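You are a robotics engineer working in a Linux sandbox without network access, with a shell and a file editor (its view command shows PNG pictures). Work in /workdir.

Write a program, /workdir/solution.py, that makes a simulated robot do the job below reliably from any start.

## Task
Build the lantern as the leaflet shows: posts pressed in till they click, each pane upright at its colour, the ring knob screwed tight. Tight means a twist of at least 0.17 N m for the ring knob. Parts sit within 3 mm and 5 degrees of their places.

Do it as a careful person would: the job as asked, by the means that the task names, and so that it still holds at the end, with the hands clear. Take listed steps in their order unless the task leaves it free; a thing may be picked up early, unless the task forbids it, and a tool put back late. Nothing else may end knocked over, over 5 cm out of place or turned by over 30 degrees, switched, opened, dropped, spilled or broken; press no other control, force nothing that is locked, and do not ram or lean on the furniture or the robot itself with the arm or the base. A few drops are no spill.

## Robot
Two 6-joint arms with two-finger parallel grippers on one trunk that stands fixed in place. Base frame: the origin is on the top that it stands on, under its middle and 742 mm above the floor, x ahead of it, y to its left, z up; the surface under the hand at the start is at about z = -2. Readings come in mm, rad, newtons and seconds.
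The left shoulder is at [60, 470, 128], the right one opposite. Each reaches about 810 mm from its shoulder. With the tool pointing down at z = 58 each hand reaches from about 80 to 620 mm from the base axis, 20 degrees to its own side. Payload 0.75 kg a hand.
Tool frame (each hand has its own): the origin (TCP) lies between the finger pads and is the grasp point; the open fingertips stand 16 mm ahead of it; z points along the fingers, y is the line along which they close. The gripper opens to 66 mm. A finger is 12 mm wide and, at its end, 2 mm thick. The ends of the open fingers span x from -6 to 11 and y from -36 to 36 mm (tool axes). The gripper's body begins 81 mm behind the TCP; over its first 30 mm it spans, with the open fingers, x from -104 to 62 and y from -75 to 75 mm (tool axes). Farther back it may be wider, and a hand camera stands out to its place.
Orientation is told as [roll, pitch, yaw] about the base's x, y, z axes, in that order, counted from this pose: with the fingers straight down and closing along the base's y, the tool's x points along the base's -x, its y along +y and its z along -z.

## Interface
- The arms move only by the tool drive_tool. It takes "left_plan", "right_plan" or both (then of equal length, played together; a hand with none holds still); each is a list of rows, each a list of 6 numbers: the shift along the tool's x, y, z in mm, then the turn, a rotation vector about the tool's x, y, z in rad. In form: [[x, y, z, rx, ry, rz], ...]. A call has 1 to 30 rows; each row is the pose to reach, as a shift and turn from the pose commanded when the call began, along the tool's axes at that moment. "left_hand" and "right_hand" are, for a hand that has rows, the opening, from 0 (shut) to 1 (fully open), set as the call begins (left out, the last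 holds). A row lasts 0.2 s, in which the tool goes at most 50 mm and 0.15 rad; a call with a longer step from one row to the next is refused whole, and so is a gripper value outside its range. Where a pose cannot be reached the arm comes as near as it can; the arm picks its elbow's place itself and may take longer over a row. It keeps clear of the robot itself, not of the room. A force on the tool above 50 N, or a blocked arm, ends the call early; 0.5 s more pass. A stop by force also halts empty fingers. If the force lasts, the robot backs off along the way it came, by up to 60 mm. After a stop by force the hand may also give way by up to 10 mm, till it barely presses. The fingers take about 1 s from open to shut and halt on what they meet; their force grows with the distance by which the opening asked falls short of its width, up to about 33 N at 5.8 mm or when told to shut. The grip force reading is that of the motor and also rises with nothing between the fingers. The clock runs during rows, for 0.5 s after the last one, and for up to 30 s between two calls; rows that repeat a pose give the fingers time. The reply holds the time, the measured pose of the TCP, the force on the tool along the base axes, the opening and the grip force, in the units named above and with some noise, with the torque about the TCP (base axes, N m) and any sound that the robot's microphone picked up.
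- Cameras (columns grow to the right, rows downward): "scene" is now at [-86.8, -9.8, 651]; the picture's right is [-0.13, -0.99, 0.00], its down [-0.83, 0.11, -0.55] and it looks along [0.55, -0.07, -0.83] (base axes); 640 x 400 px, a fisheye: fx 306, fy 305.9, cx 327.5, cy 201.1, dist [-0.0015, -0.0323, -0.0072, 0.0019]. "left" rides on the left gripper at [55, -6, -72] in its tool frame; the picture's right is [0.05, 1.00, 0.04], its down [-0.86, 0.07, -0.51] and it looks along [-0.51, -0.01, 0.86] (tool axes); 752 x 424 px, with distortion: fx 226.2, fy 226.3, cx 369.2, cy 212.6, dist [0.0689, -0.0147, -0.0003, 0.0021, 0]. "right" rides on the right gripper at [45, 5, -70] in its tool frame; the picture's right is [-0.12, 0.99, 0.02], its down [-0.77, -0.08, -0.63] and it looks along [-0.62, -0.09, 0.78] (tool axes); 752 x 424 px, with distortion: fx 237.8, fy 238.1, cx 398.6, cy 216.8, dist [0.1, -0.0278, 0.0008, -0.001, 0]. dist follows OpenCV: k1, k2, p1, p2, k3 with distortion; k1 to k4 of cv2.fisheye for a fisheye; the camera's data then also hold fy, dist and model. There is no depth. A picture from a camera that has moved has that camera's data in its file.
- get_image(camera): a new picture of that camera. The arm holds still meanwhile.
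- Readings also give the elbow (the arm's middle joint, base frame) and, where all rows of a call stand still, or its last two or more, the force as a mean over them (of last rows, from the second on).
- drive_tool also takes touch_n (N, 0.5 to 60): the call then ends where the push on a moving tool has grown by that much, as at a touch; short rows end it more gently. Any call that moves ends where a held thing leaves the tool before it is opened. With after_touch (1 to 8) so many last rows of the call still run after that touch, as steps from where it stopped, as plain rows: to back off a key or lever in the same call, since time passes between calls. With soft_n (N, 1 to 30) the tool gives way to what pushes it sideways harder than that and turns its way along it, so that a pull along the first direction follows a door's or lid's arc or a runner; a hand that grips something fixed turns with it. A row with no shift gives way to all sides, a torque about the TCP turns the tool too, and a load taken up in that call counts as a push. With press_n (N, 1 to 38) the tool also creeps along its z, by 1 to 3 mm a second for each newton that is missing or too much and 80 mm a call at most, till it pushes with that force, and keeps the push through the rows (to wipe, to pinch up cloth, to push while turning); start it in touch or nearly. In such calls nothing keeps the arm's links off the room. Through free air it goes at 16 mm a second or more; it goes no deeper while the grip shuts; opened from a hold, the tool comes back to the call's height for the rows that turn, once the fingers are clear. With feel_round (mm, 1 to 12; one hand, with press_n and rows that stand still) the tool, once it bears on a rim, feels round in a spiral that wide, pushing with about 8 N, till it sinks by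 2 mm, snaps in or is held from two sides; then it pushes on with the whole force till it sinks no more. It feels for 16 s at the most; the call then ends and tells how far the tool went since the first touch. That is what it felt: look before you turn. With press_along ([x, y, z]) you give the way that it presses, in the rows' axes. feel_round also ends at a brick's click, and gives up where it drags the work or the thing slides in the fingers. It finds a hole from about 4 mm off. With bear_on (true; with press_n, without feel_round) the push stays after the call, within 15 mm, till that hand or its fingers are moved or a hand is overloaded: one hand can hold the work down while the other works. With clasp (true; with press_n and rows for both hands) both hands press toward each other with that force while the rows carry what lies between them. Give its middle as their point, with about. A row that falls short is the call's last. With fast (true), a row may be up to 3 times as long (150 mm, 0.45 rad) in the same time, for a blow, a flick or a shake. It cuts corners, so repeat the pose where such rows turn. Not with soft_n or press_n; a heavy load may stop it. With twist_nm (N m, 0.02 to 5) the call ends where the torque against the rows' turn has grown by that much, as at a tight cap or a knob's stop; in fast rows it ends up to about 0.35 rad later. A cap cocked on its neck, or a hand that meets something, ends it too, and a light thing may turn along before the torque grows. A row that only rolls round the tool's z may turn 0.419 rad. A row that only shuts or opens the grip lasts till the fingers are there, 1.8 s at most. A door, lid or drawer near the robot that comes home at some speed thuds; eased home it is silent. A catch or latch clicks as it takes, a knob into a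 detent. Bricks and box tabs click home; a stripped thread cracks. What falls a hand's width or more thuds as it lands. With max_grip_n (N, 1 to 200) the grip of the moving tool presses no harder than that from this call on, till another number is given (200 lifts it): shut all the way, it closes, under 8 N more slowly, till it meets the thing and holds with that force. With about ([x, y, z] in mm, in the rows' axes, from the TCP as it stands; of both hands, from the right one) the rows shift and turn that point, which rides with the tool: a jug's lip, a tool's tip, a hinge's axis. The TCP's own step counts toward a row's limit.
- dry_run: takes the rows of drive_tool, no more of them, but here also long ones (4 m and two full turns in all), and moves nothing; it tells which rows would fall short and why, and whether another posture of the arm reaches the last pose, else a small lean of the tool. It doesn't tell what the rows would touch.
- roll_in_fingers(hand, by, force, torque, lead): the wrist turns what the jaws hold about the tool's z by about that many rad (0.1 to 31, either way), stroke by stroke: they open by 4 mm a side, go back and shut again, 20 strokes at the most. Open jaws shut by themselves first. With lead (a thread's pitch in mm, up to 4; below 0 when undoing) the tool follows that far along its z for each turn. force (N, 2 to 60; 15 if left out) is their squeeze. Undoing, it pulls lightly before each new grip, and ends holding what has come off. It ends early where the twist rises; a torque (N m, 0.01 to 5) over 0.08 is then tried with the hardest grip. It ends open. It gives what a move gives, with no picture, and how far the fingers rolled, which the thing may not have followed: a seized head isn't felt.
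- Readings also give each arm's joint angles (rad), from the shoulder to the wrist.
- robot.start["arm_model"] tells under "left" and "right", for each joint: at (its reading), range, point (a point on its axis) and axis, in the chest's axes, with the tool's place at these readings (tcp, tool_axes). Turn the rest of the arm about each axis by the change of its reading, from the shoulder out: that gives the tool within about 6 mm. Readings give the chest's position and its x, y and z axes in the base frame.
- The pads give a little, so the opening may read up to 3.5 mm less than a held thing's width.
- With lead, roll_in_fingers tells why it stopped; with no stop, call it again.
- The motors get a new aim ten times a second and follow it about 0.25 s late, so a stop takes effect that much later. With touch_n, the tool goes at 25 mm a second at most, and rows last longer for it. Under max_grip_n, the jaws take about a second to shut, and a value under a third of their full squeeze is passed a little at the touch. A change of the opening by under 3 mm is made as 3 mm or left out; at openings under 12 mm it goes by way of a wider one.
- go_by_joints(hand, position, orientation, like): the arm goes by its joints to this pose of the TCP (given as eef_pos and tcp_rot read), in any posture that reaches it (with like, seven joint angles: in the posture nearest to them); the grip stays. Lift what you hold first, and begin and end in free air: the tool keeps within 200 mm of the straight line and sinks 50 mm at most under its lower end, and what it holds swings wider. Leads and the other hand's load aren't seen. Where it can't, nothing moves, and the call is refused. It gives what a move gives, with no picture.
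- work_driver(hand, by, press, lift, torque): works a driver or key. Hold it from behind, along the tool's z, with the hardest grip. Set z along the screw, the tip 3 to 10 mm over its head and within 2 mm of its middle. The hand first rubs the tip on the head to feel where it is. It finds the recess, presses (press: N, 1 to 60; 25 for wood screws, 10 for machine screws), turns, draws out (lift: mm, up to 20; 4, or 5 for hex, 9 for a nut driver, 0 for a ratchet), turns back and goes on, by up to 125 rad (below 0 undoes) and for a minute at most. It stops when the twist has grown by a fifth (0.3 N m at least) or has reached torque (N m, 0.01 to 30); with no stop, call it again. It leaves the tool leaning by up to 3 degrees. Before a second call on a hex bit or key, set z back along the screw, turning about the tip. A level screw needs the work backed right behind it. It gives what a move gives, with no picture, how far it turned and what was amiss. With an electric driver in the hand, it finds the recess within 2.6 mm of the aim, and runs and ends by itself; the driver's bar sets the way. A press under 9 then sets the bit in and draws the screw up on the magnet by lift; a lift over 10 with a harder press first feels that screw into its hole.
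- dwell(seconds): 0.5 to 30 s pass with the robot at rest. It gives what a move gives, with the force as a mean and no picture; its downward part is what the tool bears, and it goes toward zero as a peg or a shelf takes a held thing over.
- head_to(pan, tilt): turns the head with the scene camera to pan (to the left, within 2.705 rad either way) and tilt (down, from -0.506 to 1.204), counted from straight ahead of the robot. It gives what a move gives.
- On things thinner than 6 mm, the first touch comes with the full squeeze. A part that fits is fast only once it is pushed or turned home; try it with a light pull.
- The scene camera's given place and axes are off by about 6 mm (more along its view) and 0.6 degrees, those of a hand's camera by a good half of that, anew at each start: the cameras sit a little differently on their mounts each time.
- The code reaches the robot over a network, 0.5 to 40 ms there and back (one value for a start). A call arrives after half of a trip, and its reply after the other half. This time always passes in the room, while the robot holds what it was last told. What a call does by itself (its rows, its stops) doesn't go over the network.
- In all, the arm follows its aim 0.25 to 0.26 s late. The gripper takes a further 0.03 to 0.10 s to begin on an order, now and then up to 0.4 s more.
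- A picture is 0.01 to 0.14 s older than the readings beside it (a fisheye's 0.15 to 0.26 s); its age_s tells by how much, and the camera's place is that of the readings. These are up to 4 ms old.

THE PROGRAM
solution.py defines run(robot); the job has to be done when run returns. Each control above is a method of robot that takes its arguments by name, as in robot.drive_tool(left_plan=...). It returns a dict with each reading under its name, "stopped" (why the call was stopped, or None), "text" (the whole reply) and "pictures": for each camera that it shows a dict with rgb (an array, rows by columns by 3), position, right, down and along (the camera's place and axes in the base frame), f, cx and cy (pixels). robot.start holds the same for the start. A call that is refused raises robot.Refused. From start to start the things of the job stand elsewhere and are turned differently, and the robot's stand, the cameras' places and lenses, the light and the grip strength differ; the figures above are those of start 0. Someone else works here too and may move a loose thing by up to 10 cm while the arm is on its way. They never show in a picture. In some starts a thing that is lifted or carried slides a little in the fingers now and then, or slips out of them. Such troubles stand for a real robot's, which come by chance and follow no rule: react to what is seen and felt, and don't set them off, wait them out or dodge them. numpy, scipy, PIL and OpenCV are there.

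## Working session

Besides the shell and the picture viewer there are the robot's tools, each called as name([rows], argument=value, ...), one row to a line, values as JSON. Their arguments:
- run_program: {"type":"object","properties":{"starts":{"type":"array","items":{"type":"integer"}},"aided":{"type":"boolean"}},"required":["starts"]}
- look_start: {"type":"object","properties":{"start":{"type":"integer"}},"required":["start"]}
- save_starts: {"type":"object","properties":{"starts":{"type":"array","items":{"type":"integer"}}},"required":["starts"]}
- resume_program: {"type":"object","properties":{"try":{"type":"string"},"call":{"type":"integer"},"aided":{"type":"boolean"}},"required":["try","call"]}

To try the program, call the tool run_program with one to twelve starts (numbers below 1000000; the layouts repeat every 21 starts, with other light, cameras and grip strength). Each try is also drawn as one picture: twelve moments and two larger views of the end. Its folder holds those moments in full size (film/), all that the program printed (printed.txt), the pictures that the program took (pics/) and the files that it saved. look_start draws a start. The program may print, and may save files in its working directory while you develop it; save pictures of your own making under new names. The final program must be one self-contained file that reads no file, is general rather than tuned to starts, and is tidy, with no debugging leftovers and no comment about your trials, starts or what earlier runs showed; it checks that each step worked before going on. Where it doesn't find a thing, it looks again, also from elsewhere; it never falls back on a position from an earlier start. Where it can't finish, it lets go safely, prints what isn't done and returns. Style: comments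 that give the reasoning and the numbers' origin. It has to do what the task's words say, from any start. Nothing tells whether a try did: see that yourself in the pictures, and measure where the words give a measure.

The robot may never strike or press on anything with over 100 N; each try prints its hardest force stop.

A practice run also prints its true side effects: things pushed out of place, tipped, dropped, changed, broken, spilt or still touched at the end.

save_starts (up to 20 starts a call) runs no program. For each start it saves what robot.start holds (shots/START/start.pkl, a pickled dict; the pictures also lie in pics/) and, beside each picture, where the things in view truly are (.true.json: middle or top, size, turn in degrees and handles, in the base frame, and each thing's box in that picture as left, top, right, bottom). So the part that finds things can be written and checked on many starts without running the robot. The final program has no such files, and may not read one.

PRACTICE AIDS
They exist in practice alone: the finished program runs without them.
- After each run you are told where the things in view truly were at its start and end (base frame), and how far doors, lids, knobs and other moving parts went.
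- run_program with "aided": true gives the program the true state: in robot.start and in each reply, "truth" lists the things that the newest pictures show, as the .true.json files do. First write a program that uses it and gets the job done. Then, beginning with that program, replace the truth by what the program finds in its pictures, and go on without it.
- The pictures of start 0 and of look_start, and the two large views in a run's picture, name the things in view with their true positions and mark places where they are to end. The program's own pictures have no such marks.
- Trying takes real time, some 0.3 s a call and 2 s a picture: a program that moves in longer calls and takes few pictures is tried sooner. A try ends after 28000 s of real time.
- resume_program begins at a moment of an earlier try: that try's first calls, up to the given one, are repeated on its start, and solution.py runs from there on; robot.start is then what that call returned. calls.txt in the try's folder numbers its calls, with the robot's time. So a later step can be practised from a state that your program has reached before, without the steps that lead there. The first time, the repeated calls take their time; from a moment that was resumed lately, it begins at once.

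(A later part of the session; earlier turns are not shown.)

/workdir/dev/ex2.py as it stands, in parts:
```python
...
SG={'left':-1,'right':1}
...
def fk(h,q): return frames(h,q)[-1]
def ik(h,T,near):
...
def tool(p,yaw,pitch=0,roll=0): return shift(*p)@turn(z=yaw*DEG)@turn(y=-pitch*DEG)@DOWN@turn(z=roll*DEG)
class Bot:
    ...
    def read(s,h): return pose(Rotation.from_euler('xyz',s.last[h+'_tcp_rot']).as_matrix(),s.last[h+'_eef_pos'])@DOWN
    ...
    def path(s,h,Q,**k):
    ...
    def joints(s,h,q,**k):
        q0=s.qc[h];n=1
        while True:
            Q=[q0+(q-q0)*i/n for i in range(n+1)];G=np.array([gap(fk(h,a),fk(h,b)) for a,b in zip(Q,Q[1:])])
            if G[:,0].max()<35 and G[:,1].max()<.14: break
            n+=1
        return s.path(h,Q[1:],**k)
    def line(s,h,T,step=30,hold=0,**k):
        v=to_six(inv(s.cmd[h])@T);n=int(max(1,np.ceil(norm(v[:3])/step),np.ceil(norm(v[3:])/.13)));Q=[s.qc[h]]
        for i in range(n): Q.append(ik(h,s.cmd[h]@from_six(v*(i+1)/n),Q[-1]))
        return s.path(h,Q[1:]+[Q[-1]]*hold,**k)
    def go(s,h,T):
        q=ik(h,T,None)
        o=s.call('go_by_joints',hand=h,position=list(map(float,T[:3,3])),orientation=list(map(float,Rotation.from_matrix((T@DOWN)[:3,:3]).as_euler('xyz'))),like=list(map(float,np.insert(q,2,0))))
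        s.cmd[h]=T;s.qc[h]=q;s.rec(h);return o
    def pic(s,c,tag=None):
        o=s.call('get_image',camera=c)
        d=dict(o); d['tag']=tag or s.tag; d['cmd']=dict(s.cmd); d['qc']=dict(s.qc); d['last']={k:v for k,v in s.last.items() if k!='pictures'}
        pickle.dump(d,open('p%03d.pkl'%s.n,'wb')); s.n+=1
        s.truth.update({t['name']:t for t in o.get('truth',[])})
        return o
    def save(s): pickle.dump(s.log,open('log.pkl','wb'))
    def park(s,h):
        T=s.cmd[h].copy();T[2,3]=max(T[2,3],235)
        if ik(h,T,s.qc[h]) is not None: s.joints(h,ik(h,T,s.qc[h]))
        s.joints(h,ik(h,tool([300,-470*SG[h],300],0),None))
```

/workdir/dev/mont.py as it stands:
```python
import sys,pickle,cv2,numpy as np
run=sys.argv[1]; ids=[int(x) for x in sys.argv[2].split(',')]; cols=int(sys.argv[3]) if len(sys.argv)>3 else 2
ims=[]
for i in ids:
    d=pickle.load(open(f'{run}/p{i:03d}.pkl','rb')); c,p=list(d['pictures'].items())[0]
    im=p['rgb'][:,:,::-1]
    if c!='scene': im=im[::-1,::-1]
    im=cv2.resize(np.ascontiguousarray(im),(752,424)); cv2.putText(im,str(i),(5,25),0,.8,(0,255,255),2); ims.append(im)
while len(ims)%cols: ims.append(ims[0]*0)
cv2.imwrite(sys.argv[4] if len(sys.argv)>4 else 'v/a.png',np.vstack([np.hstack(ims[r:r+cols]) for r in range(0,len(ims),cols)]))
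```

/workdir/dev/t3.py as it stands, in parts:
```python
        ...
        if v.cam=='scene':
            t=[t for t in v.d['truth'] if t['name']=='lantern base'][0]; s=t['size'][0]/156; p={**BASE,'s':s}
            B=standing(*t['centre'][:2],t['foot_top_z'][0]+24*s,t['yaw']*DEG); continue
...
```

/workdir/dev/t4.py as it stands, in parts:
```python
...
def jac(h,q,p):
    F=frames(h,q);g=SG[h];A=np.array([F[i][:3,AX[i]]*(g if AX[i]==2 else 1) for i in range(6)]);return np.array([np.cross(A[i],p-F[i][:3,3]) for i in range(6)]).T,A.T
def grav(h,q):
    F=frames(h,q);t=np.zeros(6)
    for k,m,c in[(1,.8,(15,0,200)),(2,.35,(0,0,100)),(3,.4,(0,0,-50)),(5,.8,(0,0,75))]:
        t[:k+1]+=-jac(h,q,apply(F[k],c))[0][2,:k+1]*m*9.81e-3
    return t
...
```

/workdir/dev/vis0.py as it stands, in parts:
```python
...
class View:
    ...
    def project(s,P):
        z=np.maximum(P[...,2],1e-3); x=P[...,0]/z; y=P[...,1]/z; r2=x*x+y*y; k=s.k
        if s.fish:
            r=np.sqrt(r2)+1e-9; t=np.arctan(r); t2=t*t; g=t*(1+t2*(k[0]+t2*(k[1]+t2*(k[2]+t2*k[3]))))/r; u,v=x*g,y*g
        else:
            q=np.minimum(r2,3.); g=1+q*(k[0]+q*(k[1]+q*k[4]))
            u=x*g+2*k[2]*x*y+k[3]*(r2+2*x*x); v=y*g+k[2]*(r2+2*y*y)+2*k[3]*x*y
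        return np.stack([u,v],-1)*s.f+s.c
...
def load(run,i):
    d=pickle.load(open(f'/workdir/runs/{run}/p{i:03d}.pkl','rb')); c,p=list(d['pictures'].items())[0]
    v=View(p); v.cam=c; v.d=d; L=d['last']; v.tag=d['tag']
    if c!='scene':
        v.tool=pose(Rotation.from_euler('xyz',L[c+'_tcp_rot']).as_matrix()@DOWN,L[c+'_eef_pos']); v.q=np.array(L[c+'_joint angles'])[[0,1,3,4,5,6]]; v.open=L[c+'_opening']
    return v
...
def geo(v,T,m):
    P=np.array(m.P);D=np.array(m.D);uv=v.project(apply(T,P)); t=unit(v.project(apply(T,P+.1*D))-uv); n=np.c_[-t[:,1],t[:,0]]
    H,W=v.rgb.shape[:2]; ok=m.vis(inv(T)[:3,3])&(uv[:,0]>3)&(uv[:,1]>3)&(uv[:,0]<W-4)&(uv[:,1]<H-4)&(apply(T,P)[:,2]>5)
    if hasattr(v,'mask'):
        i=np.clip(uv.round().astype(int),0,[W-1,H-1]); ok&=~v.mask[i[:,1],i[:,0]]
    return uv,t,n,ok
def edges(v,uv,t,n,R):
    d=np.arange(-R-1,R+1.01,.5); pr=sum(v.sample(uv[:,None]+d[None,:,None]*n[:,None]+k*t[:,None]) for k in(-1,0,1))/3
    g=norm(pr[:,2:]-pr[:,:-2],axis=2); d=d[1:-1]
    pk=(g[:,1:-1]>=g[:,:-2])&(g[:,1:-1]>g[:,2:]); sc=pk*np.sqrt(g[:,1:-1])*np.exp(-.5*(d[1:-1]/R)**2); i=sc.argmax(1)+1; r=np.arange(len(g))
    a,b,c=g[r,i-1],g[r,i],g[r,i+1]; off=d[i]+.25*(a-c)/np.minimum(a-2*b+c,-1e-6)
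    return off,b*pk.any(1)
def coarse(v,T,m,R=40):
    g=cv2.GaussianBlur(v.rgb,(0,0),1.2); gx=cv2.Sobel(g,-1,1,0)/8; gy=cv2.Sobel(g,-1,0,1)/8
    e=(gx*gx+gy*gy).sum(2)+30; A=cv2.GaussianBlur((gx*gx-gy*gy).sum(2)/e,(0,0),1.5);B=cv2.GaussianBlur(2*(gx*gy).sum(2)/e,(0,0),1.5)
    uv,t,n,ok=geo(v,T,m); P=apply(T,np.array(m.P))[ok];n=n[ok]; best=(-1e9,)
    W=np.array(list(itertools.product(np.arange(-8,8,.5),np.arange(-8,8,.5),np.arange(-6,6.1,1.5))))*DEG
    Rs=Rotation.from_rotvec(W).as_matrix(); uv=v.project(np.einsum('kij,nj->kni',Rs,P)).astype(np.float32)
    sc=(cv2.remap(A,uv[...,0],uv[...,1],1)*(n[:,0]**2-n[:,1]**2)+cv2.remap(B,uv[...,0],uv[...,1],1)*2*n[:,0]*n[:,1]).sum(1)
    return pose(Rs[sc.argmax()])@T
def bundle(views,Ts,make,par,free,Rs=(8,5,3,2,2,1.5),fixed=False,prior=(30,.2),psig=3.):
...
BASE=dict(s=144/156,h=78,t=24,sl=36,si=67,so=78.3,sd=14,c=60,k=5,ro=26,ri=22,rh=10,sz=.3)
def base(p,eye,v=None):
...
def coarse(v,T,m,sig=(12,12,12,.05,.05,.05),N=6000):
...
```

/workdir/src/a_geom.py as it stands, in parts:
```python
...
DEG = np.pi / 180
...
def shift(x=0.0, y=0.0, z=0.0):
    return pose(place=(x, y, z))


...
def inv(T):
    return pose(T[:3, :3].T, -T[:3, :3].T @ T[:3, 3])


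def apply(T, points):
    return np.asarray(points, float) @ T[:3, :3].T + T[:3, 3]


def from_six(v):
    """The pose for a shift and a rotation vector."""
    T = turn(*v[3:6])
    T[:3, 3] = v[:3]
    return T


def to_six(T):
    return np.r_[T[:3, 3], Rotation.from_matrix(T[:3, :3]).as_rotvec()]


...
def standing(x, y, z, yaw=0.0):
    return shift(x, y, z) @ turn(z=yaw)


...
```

```bash
cd /workdir/dev; export OMP_NUM_THREADS=1 OPENBLAS_NUM_THREADS=1; cat > t5.py <<'EOF'
from t4 import *
np.set_printoptions(precision=1)
for run in '005_start0 005_start1 005_start3 005_start5 005_start12 005_start23 006_start0 006_start5'.split():
    A=pickle.load(open(f'/tmp/{run}.pkl','rb'))
    O=[o for o in A if o['tag']=='cal' and o['st'][1]>.75*o['st'][0]];h=O[0]['h']
    X=from_six(np.mean([to_six(inv(o['tool'])@o['cam']) for o in O],0))
    for o in A: o['qq']=ik(h,o['cam']@inv(X),o['q']);o['g']=grav(h,o['qq']);o['L']=np.linalg.cholesky(np.linalg.inv(np.linalg.inv(o['H'])*.4**2+np.diag([.2,.2,.2,.001,.001,.001])**2)).T
    def cam(x,o): return fk(h,o['qq']+x[:6]*1e-3+np.r_[0,x[6:10],0]*1e-3*o['g']+np.r_[0,0,0,x[21:23],0]*1e-3*np.tanh(o['g']/.03))@X@from_six(x[10:16]*[1,1,1,1e-3,1e-3,1e-3])
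    def err(x,O=O): return np.array([to_six(inv(o['T'])@inv(cam(x,o))@o['B']@standing(*x[16:19],x[19]*1e-3))+np.r_[inv(o['T'])[:3,3]*x[20]*1e-3,0,0,0] for o in O])
    sg=np.r_[[30]*6,[20,20,40,40],[3]*3,[8]*3,.4,.4,.4,6,3,20,20]
    r=least_squares(lambda x:np.r_[np.concatenate([o['L']@e for o,e in zip(O,err(x))]),x/sg],np.zeros(23),loss='soft_l1',f_scale=2);x=r.x
    print(run,len(O),'off',x[:6],'sag',x[6:10],'cam',x[10:16],x[16:21],'bl',x[21:],'res',np.median(abs(err(x)),0)*[1,1,1,1e3,1e3,1e3])
    print('   X scatter',np.std([to_six(inv(o['tool'])@o['cam']) for o in O],0)*[1,1,1,1e3,1e3,1e3], 'q-qq',np.std([o['q']-o['qq'] for o in O],0)*1e3)
    if run=='006_start0':
        for o in A[:45]:
            if o['tag']=='cal' and o['i']%2: continue
            T=o['T'].copy();T[:3,3]*=1+x[20]*1e-3
            C=o['B']@standing(*x[16:19],x[19]*1e-3)@inv(T)
            print(o['tag'],o['q'],to_six(inv(cam(x,o))@C)*[1,1,1,1e3,1e3,1e3],err(x,[o])[0][:3],(o['qq']-o['qc'])*1e3 if o['tag']=='loop' else '')
EOF
python3 t5.py
```

```text
005_start0 25 off [ -0.8 -10.2 -16.3  15.2  -6.6  29.5] sag [ 0.4  3.1 14.3  3.7] cam [ 0.3  2.9  2.4 -4.2  4.4  0.4] [ 0.  -0.1  2.4 -3.2  6.6] bl [ 0.1 -1.7] res [0.6 0.6 0.7 2.2 4.4 1.6]
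   X scatter [0.2 0.2 0.3 1.8 1.9 1.3] q-qq [0.7 1.2 2.2 1.3 1.3 0.9]
005_start1 25 off [-13.6  -1.8  12.1  39.5  -1.9 -34.7] sag [ 0.3 -2.   2.2  0.6] cam [ 2.5  2.6 -5.8  3.1 -6.2 -2.3] [ 0.5 -0.  -0.3  2.2 -0.1] bl [0.1 0.2] res [0.2 0.2 0.2 3.  1.1 0.7]
   X scatter [0.2 0.2 0.2 1.3 1.5 0.9] q-qq [0.5 1.1 2.1 1.4 1.5 1.1]
005_start3 25 off [-10.3   0.5   1.4  32.6   7.6  10.6] sag [ 0.  -1.7  3.2 12.8] cam [ 0.5 -0.8 -4.9 -5.8 -2.  -2.6] [ 0.6 -0.   0.3 -5.8  4.7] bl [ 0.9 -1.3] res [0.4 0.6 0.4 1.5 0.9 1.3]
   X scatter [0.2 0.2 0.1 0.9 1.1 0.6] q-qq [0.6 0.8 1.9 1.4 1.4 1.3]
005_start5 26 off [ 10.7  -2.9   2.5  30.7 -60.4 -52. ] sag [ 0.3 -0.7  6.4  1. ] cam [ 0.9  0.9 -2.8 -4.3  3.8  6.5] [ -0.2   4.8   0.1 -18.2   0.2] bl [0.5 0.4] res [0.3 0.2 0.3 1.2 1.5 0.9]
   X scatter [0.1 0.2 0.2 1.1 1.1 0.5] q-qq [0.6 1.1 1.7 1.1 1.5 0.8]
005_start12 26 off [-4.1 11.5 20.4  0.2 10.2 50. ] sag [-0.4 -4.6 -1.7  8.6] cam [-0.5 -5.3 -2.6 -8.7  3.6  0.3] [-0.3  0.1 -1.   1.4  4.5] bl [0.5 0.2] res [0.1 0.3 0.5 3.5 1.5 0.8]
   X scatter [0.1 0.1 0.1 1.8 1.4 0.7] q-qq [0.7 0.6 1.3 1.2 1.3 1.2]
005_start23 24 off [-15.    4.5  -3.9  32.1  19.9 -50.3] sag [ 0.  -0.1  1.4  0.1] cam [ 0.8 -0.2  0.2  0.3  1.8  4.5] [-0.1  0.7  0.1  6.2  3.2] bl [-0.  -0.4] res [0.3 0.2 0.3 1.3 2.4 0.6]
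   X scatter [0.2 0.2 0.2 1.  0.7 0.6] q-qq [0.6 0.9 1.1 0.8 1.1 0.8]
006_start0 24 off [ 10.8   4.4  -3.5 -23.4 -11.2  39. ] sag [-0.   0.8 -1.8 19.6] cam [ 2.2  0.4 10.4  0.1 -2.4  0.3] [-0.1 -0.1 -1.3  9.2 11. ] bl [ 1.8 -1. ] res [0.3 0.4 0.4 4.4 9.2 0.9]
   X scatter [0.2 0.2 0.2 1.6 2.  1.1] q-qq [0.8 0.6 1.3 1.1 1.1 1.3]
cal [ 0.4 -0.3  1.9  0.4  1.7  0.3] [ 0.5 -0.6 -2.2 -9.5 -6.6 -4.1] [-1.9  2.1  0.4] 
cal [ 1.1 -0.1  1.6  0.   1.7  0.8] [  1.3  -3.6  -1.5 -10.1  -4.1  -2.2] [ 0.7  0.4 -0.6] 
cal [ 1.4 -0.2  1.6 -0.2  1.4  1.6] [ -0.7  -3.2  -2.3 -11.7   4.1  -2. ] [-0.2  0.   0.5] 
cal [ 0.6 -0.2  1.6  0.4  1.7  2.4] [-3.7  0.6  0.6  6.8 10.2  3.4] [-0.1 -1.5  0.3] 
cal [0.5 0.3 1.2 0.8 2.  2.7] [-4.3 -1.8  0.8 -4.3  7.4 12.2] [0.3 1.1 1. ] 
cal [ 1.3  0.   1.3 -0.   1.8  2.6] [-2.6 -2.1 -1.7 -5.8  2.7 -1.1] [ 2.  -0.3  0.6] 
cal [ 0.9 -0.2  1.7 -0.   1.7 -1. ] [ 2.2  2.8  0.3  9.4 -9.1 -1.4] [-0.8  0.   0.2] 
cal [ 0.7  0.1  1.2  0.1  2.  -1. ] [ 2.8  2.5 -0.3  5.6 -7.5 -4.8] [-0.4 -0.   0.5] 
cal [ 0.8  0.1  1.1 -0.1  2.  -0.7] [ 4.1  1.9 -1.4  0.5 -9.7 -5.9] [-0.  -0.7  0.4] 
cal [ 1.2 -0.2  1.8  0.   1.3 -2.5] [-2.4  0.8  1.5  5.1  7.   5.1] [ 0.1  0.  -0.1] 
cal [ 1.5 -0.2  1.6 -0.6  1.8 -2.6] [-2.8  2.1  0.1  3.2  7.3  7.8] [-0.3  0.7 -0.4] 
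cal [ 1.3  0.4  1.1  0.   1.7 -2.4] [-1.6  0.3  1.8  5.1  7.9  6.7] [-0.6  1.  -0.1] 
cal [ 0.4 -0.8  2.1  0.3  1.7 -2.1] [-1.   1.8 -0.9  1.2  2.1 -4.6] [ 0.1 -0.7  2.2] 
loop [ 1.1 -0.1  2.  -0.   1.2  0.1] [ 1.6 -1.8 -0.1 -3.9 -6.  -4. ] [ 0.4  0.4 -1.1] [ 0.4 22.   0.4  1.3  0.8  3.7]
loop [ 1.1 -0.1  2.  -0.   1.2  0.1] [ 1.4 -1.8 -0.1 -4.1 -5.7 -3.7] [ 0.3  0.4 -1.1] [-1.7 15.2  7.3 -2.6 -4.8 -1.7]
loop [ 1.1 -0.1  2.   0.   1.2  0.1] [ 1.5 -1.8 -0.2 -3.6 -5.1 -3.5] [ 0.6  0.4 -1. ] [-4.4  9.5 13.2 -2.9 -6.9 -2.4]
loop [ 1.1 -0.1  2.   0.   1.2  0.1] [ 1.7 -2.  -0.1 -4.2 -5.8 -3.4] [ 0.6  0.4 -1.2] [-5.1  3.1 16.9 -5.2  0.5 -8.2]
loop [ 1.1 -0.1  1.9  0.   1.2  0.1] [ 1.4 -1.5 -0.  -4.1 -5.7 -3. ] [ 0.2  0.2 -0.8] [ 1.   2.  17.3 -5.3  2.   1.5]
loop [ 1.1 -0.1  1.9  0.   1.2  0.1] [ 1.8 -1.7 -0.2 -3.5 -6.2 -3.6] [ 0.6  0.5 -0.8] [ 5.   8.5 10.7  0.9  9.   6.8]
loop [ 1.1 -0.1  1.9  0.   1.2  0.1] [ 1.7 -2.  -0.7  2.  -7.1 -4.3] [ 1.2  2.  -1. ] [ 3.4 14.1  5.   4.4  4.6  2.1]
loop [ 1.1 -0.1  1.9  0.   1.2  0. ] [ 2.1 -1.8 -0.4 -3.2 -3.7 -1.8] [ 1.6  0.1 -0.9] [-3.1 18.6  2.1  4.5  2.7 -6.6]
loop [ 1.1 -0.1  2.  -0.   1.2  0. ] [ 2.  -1.8 -0.4 -3.3 -4.4 -1.3] [ 1.3  0.2 -1. ] [-1.  18.5  1.   5.5  6.8  0.1]
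loop [ 1.1 -0.1  2.  -0.   1.1  0. ] [ 1.3 -1.6 -0.3 -4.1 -5.5 -3.9] [ 0.2  0.4 -0.8] [ 1.5 21.4  2.2  6.2  5.8 -1.7]
loop [ 1.1 -0.1  2.  -0.   1.1  0. ] [ 1.4 -1.4 -0.2 -3.5 -5.3 -4.1] [ 0.2  0.3 -0.8] [ 2.9 20.3  2.5  2.8  5.9  3.4]
loop [ 1.1 -0.1  2.  -0.   1.1  0. ] [ 1.8 -1.4 -0.2 -2.9 -5.9 -3.9] [ 0.5  0.2 -0.9] [ 3.4 24.  -2.8  4.6  8.4 -0.4]
loop [ 1.1 -0.1  2.  -0.   1.1  0. ] [ 1.9 -1.2 -0.1 -3.4 -8.2  0.3] [ 0.5 -0.2 -0.8] [-0.3 18.4  1.5  8.   6.  -3.5]
loop [ 1.1 -0.1  2.  -0.   1.1  0. ] [ 1.5 -1.4 -0.1 -3.7 -5.6 -4.8] [ 0.1  0.2 -1. ] [ 2.1 12.   7.6 -3.1 -2.4  3.6]
loop [ 1.1 -0.1  2.  -0.   1.1  0. ] [ 0.9 -1.4 -0.1 -5.7 -4.2 -7.1] [-0.6  0.1 -0.8] [-0.5  5.9 14.3 -0.8  0.1 -0.9]
loop [ 1.1 -0.1  2.  -0.   1.1  0. ] [ 1.4 -1.8 -0.2 -5.3 -5.6 -3.9] [ 0.1  0.2 -1. ] [ 1.8  4.8 13.6 -2.9  2.7  5.4]
loop [ 1.1 -0.1  2.  -0.   1.1  0. ] [ 1.  -1.8 -0.3 -4.6 -5.2 -3.9] [-0.1  0.6 -0.9] [-1.2  1.2 17.7  0.5 -3.9 -1.8]
loop [ 1.1 -0.1  2.  -0.   1.2  0.1] [ 1.3 -1.7 -0.4 -4.1 -5.  -3.4] [ 0.3  0.5 -0.8] [-0.7  0.2 22.3 -3.2 -4.9  1.7]
loop [ 1.1 -0.1  2.   0.   1.2  0.1] [ 1.1 -2.2 -0.  -4.3 -3.4 -9.2] [-0.1  0.8 -1.3] [-1.6  4.  16.  -4.1 -0.4  0.7]
006_start5 26 off [ 24.1   8.6  -5.7 -58.1  -6.3  59.3] sag [-0.4  0.3  1.4  4.7] cam [-1.   0.4  2.   2.8 -4.5  1.2] [ 0.1  0.6 -0.9  7.1  3.5] bl [ 0.5 -0. ] res [0.2 0.2 0.2 3.3 2.5 0.5]
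   X scatter [0.1 0.2 0.2 1.  1.  1. ] q-qq [0.8 0.8 0.9 1.2 0.9 1.1]
```

```bash
cd /workdir/dev; export OMP_NUM_THREADS=1 OPENBLAS_NUM_THREADS=1; cat > t6.py <<'EOF'
from t4 import *
np.set_printoptions(precision=1)
BASE.update(sl=34.8,si=65.8,so=77.9,sd=13.6,c=59.8,k=5.3,ro=24.9,ri=20.9,rh=10.2)
for run in '005_start0 005_start1 005_start3 005_start5 005_start12 005_start23 006_start0 006_start5'.split():
    A=pickle.load(open(f'/tmp/{run}.pkl','rb'))
    O=[o for o in A if o['tag']=='cal' and o['st'][1]>.75*o['st'][0]];h=O[0]['h']
    s=[t for t in load(run,0).d['truth'] if t['name']=='lantern base'][0]['size'][0]/156;m=base({**BASE,'s':s},None)
    V=[load(run,o['i']) for o in O];tot=np.zeros(7)
    def bump(v,e): v.f=v.f*(1+e[0]*1e-3+np.array([0,e[1]*1e-3]));v.c=v.c+e[2:4];v.k=v.k+np.array([e[4],0,e[5],e[6],0])*1e-3
    for it in range(4):
        H=np.diag(1/np.array([20,20,3,3,20,1,1.])**2);g=np.zeros(7)
        for o,v in zip(O,V):
            (T,),_,st=bundle([v],[o['T']],lambda *a:m,{},[],Rs=(2,1.5));o['T']=T;o['st']=st[0]
            uv,t,n,ok=geo(v,T,m);P=m.P[ok];uv=uv[ok];n=n[ok];off,gg=edges(v,uv,t[ok],n,1.5);w=np.minimum(gg/25,1)**2/(1+(off/.5)**2)**2
            J=np.array([((v.project(apply(T@from_six(e*1e-4),P))-uv)*n).sum(1)/1e-4 for e in np.eye(6)]).T;K=[]
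            for e in np.eye(7):
                sv=v.f,v.c,v.k;bump(v,e*.01);K.append(((v.project(apply(T,P))-uv)*n).sum(1)/.01);v.f,v.c,v.k=sv
            K=np.array(K).T;o['H']=J.T@(J*w[:,None]);K=K-J@np.linalg.solve(o['H'],J.T@(K*w[:,None]));H+=K.T@(K*w[:,None])/.04;g+=K.T@(w*off)/.04
        if it==0:r0=np.mean([o['st'][2] for o in O])
        if it<3:
            e=np.linalg.solve(H,g);tot+=e
            for v in V:bump(v,e)
    print(run,'lens',tot,'+-',np.sqrt(np.diag(np.linalg.inv(H))),'%.3f %.3f'%(r0,np.mean([o['st'][2] for o in O])))
    X=from_six(np.mean([to_six(inv(o['tool'])@o['cam']) for o in O],0))
    for o in O: o['qq']=ik(h,o['cam']@inv(X),o['q']);o['g']=grav(h,o['qq']);o['L']=np.linalg.cholesky(np.linalg.inv(np.linalg.inv(o['H'])*.4**2+np.diag([.2,.2,.2,.001,.001,.001])**2)).T
    S=shift(60,-470*SG[h],0);U=np.array([1,1,1,1e-3,1e-3,1e-3])
    def cam(x,o): return S@from_six(x[21:27]*U)@inv(S)@fk(h,o['qq']+x[:6]*1e-3+np.r_[0,x[6:10],0]*1e-3*o['g'])@X@from_six(x[10:16]*U)
    def err(x,O=O): return np.array([to_six(inv(o['T'])@inv(cam(x,o))@o['B']@standing(*x[16:19],x[19]*1e-3))+np.r_[inv(o['T'])[:3,3]*x[20]*1e-3,0,0,0] for o in O])
    sg=np.r_[[30]*6,[20,20,40,40],[3]*3,[8]*3,.3,.3,.3,5,2,[2]*3,8,8,1]
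    r=least_squares(lambda x:np.r_[np.concatenate([o['L']@e for o,e in zip(O,err(x))]),x/sg],np.zeros(27),loss='soft_l1',f_scale=2);x=r.x
    print('   off',x[:6],'sag',x[6:10],'cam',x[10:16],'s',x[20:21],'mount',x[21:],'res',np.median(abs(err(x)),0)/U)
EOF
python3 t6.py
cat > t7.py <<'EOF'
from t4 import *
np.set_printoptions(precision=1)
L=pickle.load(open('../runs/006_start5/log.pkl','rb'))
for e in L:
    if e['tag'] in('press',):
        h=e['h'];q=ik(h,e['read'],e['q']);Jp,Jr=jac(h,q,e['read'][:3,3]);F=np.array(e['o'][h+'_contact_force']);M=np.array(e['o'][h+'_wrist_torque'])
        print(e['cmd'][2,3].round(1),e['read'][:3,3],(q-e['qc'])*1e3,F,np.array2string(Jp.T@F+Jr.T@M,precision=2))
print(grav(h,q).round(2).tolist())
EOF
python3 t7.py
```

```text
005_start0 lens [ 4.8 -1.6 -1.   0.1 -0.6  0.1 -1.9] +- [1.4 0.5 0.4 0.4 1.5 0.6 0.6] 0.138 0.140
   off [  0.8  -5.5  -8.1   9.8 -10.7  25. ] sag [ 0.9  2.2 24.   7.2] cam [ 0.1  2.5  2.9 -3.9  0.9 -1.1] s [4.1] mount [ -0.7  -2.4  -1.3 -13.4   7.4  -0. ] res [0.5 0.5 0.4 1.7 2.7 1.4]
005_start1 lens [ 1.  -0.6 -0.2 -0.1  0.8 -0.  -0.2] +- [1.2 0.5 0.3 0.4 0.9 0.6 0.4] 0.144 0.142
   off [-14.4   5.1   6.3  42.6  -1.5 -33.9] sag [ 0.2 -1.1  7.2  3.1] cam [ 2.4  2.5 -5.6  3.9 -6.6 -2.6] s [0.1] mount [ 0.6  0.9  1.2 -1.8 -7.3  0. ] res [0.1 0.2 0.2 0.6 1.2 0.5]
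005_start3 lens [ 7.5  0.4 -0.6  0.2  5.5  1.3 -0.4] +- [1.2 0.5 0.3 0.4 1.3 0.6 0.5] 0.164 0.162
   off [-11.6  10.7  -0.1  32.4   5.2   9.9] sag [ 0.2 -1.1 20.3 18.4] cam [-0.2 -1.4 -4.6 -4.3 -3.  -2.9] s [1.3] mount [ -0.8  -0.8   0.3 -13.4  -2.6   0. ] res [0.4 0.4 0.4 1.7 0.8 2. ]
005_start5 lens [1.2 0.2 0.4 1.7 2.  1.9 0.6] +- [1.1 0.4 0.3 0.4 0.7 0.5 0.3] 0.165 0.170
   off [  3.9  15.8  -3.7  31.8 -60.3 -50.5] sag [-0.  -0.2 13.8  6.7] cam [ 0.9  1.  -2.8 -8.3  4.8  7.3] s [-1.1] mount [ -3.8   3.4   0.4 -11.6  -7.1  -0. ] res [0.2 0.2 0.2 1.3 1.1 0.9]
005_start12 lens [ 2.4  0.2 -0.3  0.1 -0.2 -0.3 -0.6] +- [1.2 0.5 0.3 0.3 1.  0.5 0.4] 0.130 0.129
   off [-5.8 14.   8.1  4.7 10.9 51.6] sag [ 0.1 -0.7  2.7  3.1] cam [-0.8 -5.1 -3.7 -8.9  2.7 -0.3] s [4.] mount [  1.2  -1.3   1.   -4.5 -10.5   0. ] res [0.1 0.3 0.2 1.8 1.6 0.6]
005_start23 lens [ 5.2 -1.7 -0.6  0.4  0.5  0.2 -1.2] +- [1.3 0.6 0.3 0.4 1.3 0.7 0.5] 0.146 0.145
   off [-14.2  11.3  -7.   34.1  19.5 -49.7] sag [0.1 0.6 5.  0.5] cam [ 0.6 -0.  -0.7 -0.3 -0.1  3.1] s [2.] mount [ 1.4  0.4 -0.1 -5.3 -6.9  0. ] res [0.2 0.3 0.2 1.6 1.2 0.5]
006_start0 lens [-0.1 -0.1 -0.2 -0.2 -0.9 -0.5  0.3] +- [1.6 0.6 0.3 0.4 0.9 0.6 0.5] 0.146 0.145
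   off [  3.   14.7  -5.  -20.  -10.6  39.1] sag [-0.3  0.7 17.6 14.4] cam [ 2.  -1.  11.7 -0.4 -2.4  0.4] s [11.] mount [ -0.8   0.8   3.3  -0.6 -14.1   0. ] res [0.4 0.4 0.4 2.5 2.  0.7]
006_start5 lens [-0.9  0.1 -0.6  0.1  0.2  0.8 -0.4] +- [1.6 0.4 0.3 0.4 0.9 0.5 0.4] 0.132 0.133
   off [ 19.1   2.5  -3.6 -56.7  -5.9  59.4] sag [0.  0.4 4.4 2.7] cam [-1.5  0.8  2.3  3.2 -5.4  0.9] s [3.] mount [-0.9  1.4  1.3 -5.3 -2.3  0. ] res [0.1 0.2 0.1 1.  0.9 0.5]
56.5 [ 181.5 -143.5   53.4] [-2.7  9.9 -1.4  1.7  0.4 -7.4] [1.  0.1 4.3] [ -314.31 -1530.81 -1233.    -150.61   -80.81    -0.04]
54.0 [ 181.4 -144.2   51. ] [-3.1  7.8  1.1  1.7 -0.  -7.9] [0.5 1.3 4. ] [   -5.01 -1497.71 -1501.12    -1.15  -270.84    -0.07]
51.5 [ 181.  -144.    48.7] [-1.8  7.6  0.6  1.8  0.7 -6.6] [0.4 0.6 4. ] [  -57.73 -1446.31 -1244.49   -26.54  -132.86    -0.07]
49.0 [ 180.4 -144.8   46.2] [-1.2  6.1  2.7  2.2  2.  -6.2] [0.4 1.3 3.9] [   26.5  -1463.24 -1456.86    14.18  -262.5     -0.06]
46.5 [ 180.6 -144.2   44.8] [-1.   4.7  0.3  1.8  3.9 -5.8] [0.4 1.  3.9] [   -9.7  -1444.19 -1352.58    -3.4   -207.88    -0.02]
44.0 [ 180.2 -145.3   42.2] [-1.   1.7  5.   1.8  2.2 -5.8] [-0.1  0.5  3.6] [   92.65 -1283.41 -1035.62    44.7    -79.97    -0.08]
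41.5 [ 180.4 -145.    40. ] [-1.4  3.2  1.6  2.2  6.  -6.5] [0.1 0.3 2.9] [    3.65 -1032.64  -817.83     2.61   -56.57    -0.03]
39.0 [ 180.6 -144.6   37.9] [-1.4  2.6  0.9  1.8  5.4 -6.2] [0.4 1.2 3.9] [   14.58 -1467.05 -1413.7      8.06  -245.32    -0.02]
36.5 [ 180.  -144.3   34.8] [ 0.5  4.   1.3  1.8  3.6 -4.4] [0.4 0.9 3.1] [  -22.25 -1167.28 -1112.15    -9.34  -190.49    -0.03]
34.0 [ 179.9 -144.9   33.2] [ 0.2  0.6  2.5  1.8  5.8 -4.7] [1.  1.  6.2] [ -205.16 -2269.78 -1961.63   -93.19  -245.4     -0.04]
31.5 [ 179.9 -144.9   33.1] [ 0.2 -4.3 -0.3  1.8 13.6 -4.7] [-0.1 -2.5 16. ] [ -267.2  -5317.79 -2894.05  -120.72   503.97    -0.04]
29.0 [ 179.9 -144.9   33.1] [  0.4 -10.6  -1.7   1.4  19.2  -4.3] [-0.5 -4.1 19.7] [ -329.06 -6444.15 -3154.21  -149.35   830.39     0.02]
26.5 [ 179.9 -144.9   33.1] [  0.6 -16.9  -3.    1.   24.8  -3.8] [-3.6 -7.1 27. ] [  319.12 -8604.64 -3417.06   149.23  1606.8     -0.05]
24.0 [ 179.9 -144.9   33.1] [  0.6 -22.3  -5.7   1.   32.9  -3.8] [ -4.5 -10.2  36. ] [   239.97 -11417.39  -4333.6     113.46   2259.03      0.  ]
21.5 [ 179.9 -145.    33.1] [  0.7 -29.   -6.5   0.6  38.4  -3.5] [ -4.2 -11.5  40.9] [   -13.78 -13005.48  -5085.42     -4.51   2470.58     -0.07]
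24.0 [ 179.9 -145.    33.1] [  0.7 -23.6  -3.8   0.6  30.3  -3.5] [ -4.8 -10.7  35.6] [   277.15 -11221.26  -4028.81    129.06   2358.85     -0.08]
26.5 [ 179.9 -145.    33.1] [  0.7 -18.3  -1.    0.6  22.3  -3.5] [ -4.6 -13.4  29.7] [ -111.59 -8943.81 -1683.52   -50.64  2847.21    -0.07]
29.0 [ 179.9 -145.    33.1] [  0.7 -13.    1.8   0.6  14.2  -3.5] [ -3.1 -10.4  24.4] [ -239.43 -7424.38 -1690.43  -109.49  2177.94    -0.03]
31.5 [ 179.9 -145.    33.2] [ 0.7 -8.   4.6  0.6  6.4 -3.5] [-2.5 -7.3 19.2] [  -62.72 -5919.61 -1639.79   -28.25  1552.41    -0.05]
34.0 [ 179.9 -145.    33.2] [ 0.7 -2.9  7.5  0.6 -1.7 -3.5] [-2.3 -3.7  9.8] [  303.92 -2990.35  -711.35   140.23   858.22    -0.05]
36.5 [ 179.9 -145.    33.2] [ 0.7  2.2 10.6  0.6 -9.8 -3.5] [-1.5 -3.2  3.8] [ 103.82 -982.8   435.1    47.72  705.41   -0.  ]
39.0 [ 179.3 -146.7   33.3] [ 0.7  8.2 11.9  0.4 -5.9 -3.4] [-1.6 -3.  -0.1] [ 159.41  353.19 1305.99   74.14  672.26   -0.03]
41.5 [ 179.1 -147.4   33.6] [-0.5 13.2 13.8  2.6 -8.1 -5.9] [-0.9 -3.7 -2.8] [-150.27 1319.65 2098.57  -73.42  744.38   -0.06]
44.0 [ 179.  -148.1   34.3] [ 0.2 18.3 13.9  0.2 -6.9 -3.8] [-1.2 -1.6 -3.3] [ 195.91 1311.84 1502.8    92.64  365.8    -0.03]
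46.5 [ 178.7 -148.7   34.9] [-0.6 22.8 15.4  2.4 -8.1 -5.9] [ 0.5  1.2 -5.7] [ -18.16 1831.17  842.94   -9.99 -293.91   -0.05]
49.0 [ 179.  -147.9   36.7] [-0.8 27.3 11.7  2.8 -6.9 -6.3] [-0.2  0.2 -6.6] [  88.27 2255.24 1507.92   39.86  -66.02   -0.05]
51.5 [ 179.  -148.3   39.2] [-1.3 26.6 12.7  2.9 -6.2 -6.8] [ 0.   0.9 -7.3] [ 107.15 2428.75 1409.07   49.2  -216.77   -0.05]
54.0 [ 178.8 -148.3   41.9] [-0.8 25.7 13.1  2.9 -5.7 -6.3] [ 1.1  1.3 -6.1] [-199.4  1953.77  853.45  -98.5  -360.41   -0.03]
56.5 [ 178.8 -148.3   44.3] [-0.8 25.6 13.5  2.9 -6.1 -6.3] [ 0.7  0.3 -5.6] [-189.54 1876.25 1145.    -94.57 -142.16   -0.01]
[0.0, 4.92, 3.0, -0.0, -0.02, -0.0]
```

```bash
cd /workdir; python3 dev/mont.py runs/006_start5 1,3,5,55 2 v/a.png
cat src/a_geom.py dev/ex2.py > solution.py; cat >> solution.py <<'EOF'
def run(robot):
  b=Bot(robot);rng=np.random.default_rng(1)
  try:
    for h in SG: b.park(h)
    B=np.array(b.truth['lantern base']['centre']);h='right'
    b.joints(h,ik(h,tool(B+[0,0,250],60),None))
    b.line(h,tool(B+[0,0,150],60,10)); q0=b.qc[h].copy()
    for name,prof,amp in [('step30',[1,1,0,0,0],.03),('ramp30',[1,1,.75,.5,.25,0,0,0],.03),('step15',[1,1,0,0,0],.015),('step-30',[1,1,0,0,0],-.03),('ease',[1,1,.5,.25,.12,.05,0,0,0],.04),('dith',[1,1,-.7,-.7,.5,.5,-.35,-.35,.25,.25,-.17,-.17,.1,.1,0,0],.025)]:
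        b.tag=name
        for t in range(12):
            q1=q0+(rng.normal(size=6)*.01 if t>3 else 0)
            b.path(h,[q1+p*amp*np.array([1,-1,1,1,1,1]) for p in prof])
            if name in('step30','step-30'): b.pic(h)
    b.tag='slow'
    for k in range(40):
        b.path(h,[q1+k*.001*np.array([1,1,-1,1,1,1])]*3)
        if k%2: b.pic(h)
  finally: b.save()
EOF
```

```text
(no output)
```

View /workdir/v/a.png

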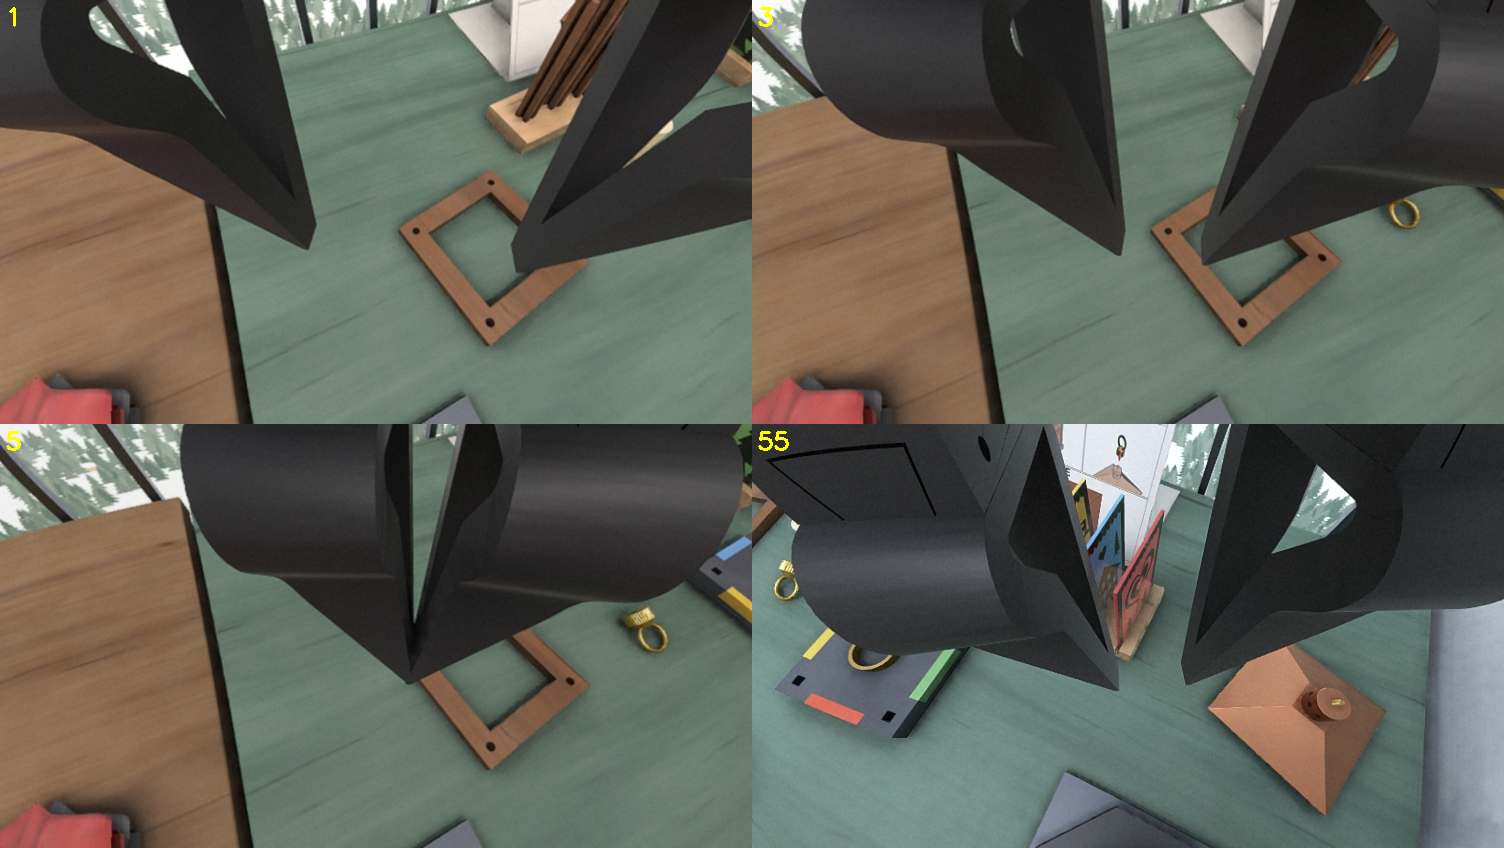

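run_program(starts=[5], aided=true)

```text
start 5: the program ran to its end; ended at 211 s after 162 calls; force stops 0; side effects: none; picture: runs/007_start5/film.png
truly, at the start (base frame, mm): lantern base middle [201.0, -107.0, 9.0], turned -177.0 degrees; lantern candle middle [304.0, 46.0, 26.0], turned 134.0 degrees; green pane middle [376.0, -233.0, 70.0], turned -2.0 degrees; yellow pane middle [374.0, -275.0, 70.0], turned -2.0 degrees; blue pane middle [373.0, -317.0, 70.0], turned -2.0 degrees; red pane middle [371.0, -360.0, 70.0], turned -2.0 degrees; top frame middle [270.0, 265.0, 0.0], turned 9.0 degrees; copper roof middle [339.0, -587.0, 31.0], turned -21.0 degrees; corner post middle [397.0, 125.0, 84.0], turned -170.0 degrees; corner post middle [400.0, 80.0, 84.0], turned 93.0 degrees; corner post middle [402.0, 36.0, 84.0], turned 93.0 degrees; corner post middle [404.0, -8.0, 84.0], turned 93.0 degrees; ring knob middle [231.0, 78.0, 2.0], turned -86.0 degrees; post holder middle [401.0, 58.0, 5.0], turned -87.0 degrees; pane holder middle [373.0, -298.0, 7.0], turned -92.0 degrees; lantern leaflet middle [560.0, -125.0, 123.0], turned -93.0 degrees
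truly, at the end (base frame, mm): lantern base middle [201.0, -107.0, 9.0], turned -177.0 degrees; lantern candle middle [304.0, 46.0, 26.0], turned 134.0 degrees; green pane middle [376.0, -233.0, 70.0], turned -2.0 degrees; yellow pane middle [374.0, -275.0, 70.0], turned -2.0 degrees; top frame middle [270.0, 265.0, 0.0], turned 9.0 degrees; copper roof middle [339.0, -587.0, 31.0], turned -21.0 degrees; corner post middle [397.0, 125.0, 84.0], turned -170.0 degrees; corner post middle [400.0, 80.0, 84.0], turned 93.0 degrees; corner post middle [402.0, 36.0, 84.0], turned 93.0 degrees; corner post middle [404.0, -8.0, 84.0], turned 93.0 degrees; ring knob middle [231.0, 78.0, 2.0], turned -86.0 degrees; post holder middle [401.0, 58.0, 5.0], turned -87.0 degrees; pane holder middle [373.0, -298.0, 7.0], turned -92.0 degrees; lantern leaflet middle [560.0, -125.0, 123.0], turned -93.0 degrees; folded red t-shirt middle [168.0, 753.0, 22.0], turned -92.0 degrees; folded grey t-shirt middle [175.0, 756.0, 2.0], turned -94.0 degrees
```

```bash
cd /workdir/dev; cat > t2.py <<'EOF'
from vis0 import *
exec(open('ex2.py').read())
np.set_printoptions(precision=1)
L=pickle.load(open('../runs/007_start5/log.pkl','rb'));q0=None
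for tag in ['step30','ramp30','step15','step-30','ease','dith']:
    E=np.array([(ik(e['h'],e['read'],e['q'])-e['qc'])*1e3 for e in L if e['tag']==tag])
    P=np.array([apply(e['read'],[0,0,100])-apply(e['cmd'],[0,0,100]) for e in L if e['tag']==tag])
    print(tag,E.mean(0),E[:4].std(0),E[4:].std(0),P[:4].std(0),P[4:].std(0))
S=[e for e in L if e['tag']=='slow']
for j in range(6): print(' '.join('%.1f'%((ik(e['h'],e['read'],e['q'])-S[0]['qc'])[j]*1e3) for e in S))
for j in (0,4): print(' '.join('%.0f'%((e['q']-S[0]['qc'])[j]*1e3) for e in S))
BASE.update(sl=34.8,si=65.8,so=77.9,sd=13.6,c=59.8,k=5.3,ro=24.9,ri=20.9,rh=10.2,s=147/156)
B=standing(201,-107,15.6,-177*DEG);E=[]
for i in range(44):
    v=load('007_start5',i)
    T=coarse(v,inv(v.T)@B,base(BASE,None)) if i==0 else inv(v.T)@B
    (T,),_,st=bundle([v],[T],base,BASE,[],Rs=(3,2,2,1.5,1.5))
    if i==0:B=v.T@T;X=inv(v.tool)@v.T
    E.append(np.r_[to_six(inv(B)@v.T@T),to_six(inv(X)@inv(v.tool)@v.T)]*([1,1,1,1e3,1e3,1e3]*2))
E=np.array(E)
np.set_printoptions(precision=2)
for a in (E[:12],E[12:24],E[24:]): print(a.mean(0),a.std(0))
EOF
python3 t2.py
```

```text
step30 [ 3.  -9.1  7.7 -4.4  6.4  5.7] [0.9 3.6 4.7 0.5 2.6 1.2] [1.8 2.8 5.5 2.8 4.2 1.8] [0.3 0.7 0.5] [0.6 0.9 0.8]
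ramp30 [ 3.7 -5.6  5.  -3.7  5.7  7. ] [2.3 2.3 1.7 1.7 2.4 4.7] [1.9 1.9 3.8 1.5 4.3 3.4] [1.  0.6 0.6] [0.7 0.7 0.9]
step15 [ 1.5 -2.6  7.3 -3.9  3.   4. ] [1.9 0.7 1.4 1.  2.4 2.1] [1.5 2.  2.6 2.8 2.4 3.5] [0.6 0.5 0.3] [0.6 1.1 1.4]
step-30 [-1.4 12.7 -4.7 -8.3 -2.9 -1.9] [2.  2.6 0.9 2.6 2.8 4.5] [3.8 3.  5.3 1.9 4.  5.3] [0.2 0.8 0.7] [1.1 1.5 0.9]
ease [ 1.4 -6.1  5.2 -3.3  4.1  3.1] [0.8 1.8 2.4 2.2 0.7 1.9] [1.4 1.5 1.8 2.2 3.5 4.2] [0.5 0.9 0.3] [1.  1.1 0.7]
dith [ 0.2  3.6  1.9 -5.2  0.9  0. ] [1.7 5.5 3.  1.2 1.3 3.4] [2.2 2.4 3.9 0.5 2.6 3. ] [0.4 0.6 1.4] [0.8 1.3 0.9]
-0.3 0.1 3.3 3.3 4.0 4.0 7.0 8.1 8.7 9.8 9.9 9.9 9.9 14.7 14.7 16.2 16.2 20.0 21.2 23.6 23.6 25.0 25.1 25.1 25.1 26.7 26.7 26.7 28.2 29.9 29.9 30.3 30.6 32.8 36.6 36.6 37.7 41.8 41.8 41.8
5.2 5.1 4.8 4.8 4.7 4.7 4.8 4.3 4.4 4.8 4.5 4.5 4.5 4.5 9.8 10.4 10.4 11.6 11.4 13.6 13.9 13.9 20.6 20.6 20.6 21.6 21.6 21.6 21.6 21.6 27.9 28.1 27.1 28.4 28.5 28.5 28.7 29.4 29.4 36.7
1.2 1.0 0.6 0.6 0.5 0.5 1.1 -1.1 -1.2 -0.8 -2.8 -2.8 -2.8 -2.9 -10.4 -11.2 -11.2 -12.6 -12.4 -12.9 -13.2 -13.3 -22.5 -22.5 -22.5 -23.7 -23.7 -23.7 -23.8 -23.8 -27.7 -28.0 -27.1 -29.8 -30.0 -30.0 -29.1 -28.7 -28.7 -39.4
-5.1 -6.7 -5.8 -5.8 -5.9 -5.9 -5.9 -5.6 -5.7 3.3 4.5 4.5 4.5 3.7 4.9 5.0 5.0 4.4 4.2 7.0 7.0 7.1 16.1 16.1 16.1 16.2 16.2 16.2 15.9 15.6 25.1 25.0 25.2 24.6 24.3 24.3 24.1 23.5 23.5 33.0
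-0.4 0.1 0.6 0.6 2.9 2.9 2.2 2.9 2.9 4.6 6.7 6.7 6.7 6.8 14.9 15.1 15.1 15.4 15.4 15.2 15.3 15.3 25.2 25.2 25.2 25.5 25.5 25.5 25.5 25.5 32.6 32.7 33.9 34.2 35.3 35.3 34.3 33.1 33.1 45.8
-2.6 0.3 1.1 1.1 3.8 3.8 3.8 5.7 6.3 10.8 15.3 15.3 15.3 20.4 19.8 19.3 19.3 23.4 24.6 27.9 28.0 27.2 26.1 26.1 26.1 25.6 25.6 25.6 27.2 29.0 27.7 28.1 28.4 30.7 34.6 34.6 35.8 40.1 40.1 39.0
1 1 4 4 4 4 8 8 10 10 10 10 10 15 15 17 17 20 22 24 24 25 25 25 25 27 27 27 29 31 31 31 31 32 36 36 38 41 41 41
0 0 0 0 3 3 3 3 3 5 7 7 7 7 15 15 15 15 15 15 15 15 26 26 26 26 26 26 26 26 31 31 35 35 35 35 35 35 35 45
[ 0.12 -0.19 -0.13 -0.3   0.72  0.16 -0.2  -0.03  0.04  0.79  0.9  -0.88] [0.17 0.2  0.22 0.51 0.72 0.5  0.1  0.11 0.1  0.86 0.57 0.71]
[-0.4   0.08  0.13  0.03  0.21 -0.35 -0.12 -0.06  0.02  0.95  0.33 -0.81] [0.19 0.18 0.19 1.05 0.88 0.39 0.16 0.1  0.14 0.64 0.67 0.61]
[-0.37 -0.44 -0.32 -0.82  0.08  0.2  -0.21 -0.09  0.05  0.85  0.41 -1.01] [0.15 0.29 0.18 0.55 0.54 0.25 0.14 0.13 0.15 0.6  0.69 0.54]
```

```bash
cd /workdir; cat src/a_geom.py dev/ex2.py > solution.py; cat >> solution.py <<'EOF'
def run(robot):
  b=Bot(robot);rng=np.random.default_rng(1)
  try:
    for h in SG: b.park(h)
    B=np.array(b.truth['lantern base']['centre']);h='right'
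    b.go(h,tool([300,-470*SG[h],310],0))
    b.joints(h,ik(h,tool(B+[0,0,250],60),None))
    b.line(h,tool(B+[0,0,150],60,10)); q0=b.qc[h].copy()
    e=np.array([0,0,0,0,0,1.])
    for name,prof in [('w0',[0,0,0]),('w1',[.025,0,0]),('w2',[.025,-.025,.025,0,0])]:
        b.tag='x';b.path(h,[q0-.03*np.array([1,1,-1,1,1,1])]*3)
        b.tag=name
        for k in range(30):
            b.path(h,[q0+k*.001*np.array([1,1,-1,1,1,1])+p*e for p in prof])
  finally: b.save()
EOF
cat > dev/t2.py <<'EOF'
from vis0 import *
exec(open('ex2.py').read())
L=pickle.load(open('../runs/008_start5/log.pkl','rb'));q0=None
for tag in ['w0','w1','w2']:
    S=[e for e in L if e['tag']==tag];print(tag)
    for j in range(6): print(' '.join('%.1f'%((ik(e['h'],e['read'],e['q'])-e['qc'])[j]*1e3) for e in S))
    for j in range(3): print('xyz'[j],' '.join('%.1f'%((e['read']-e['cmd'])[j,3]) for e in S))
EOF
```

```text
(no output)
```

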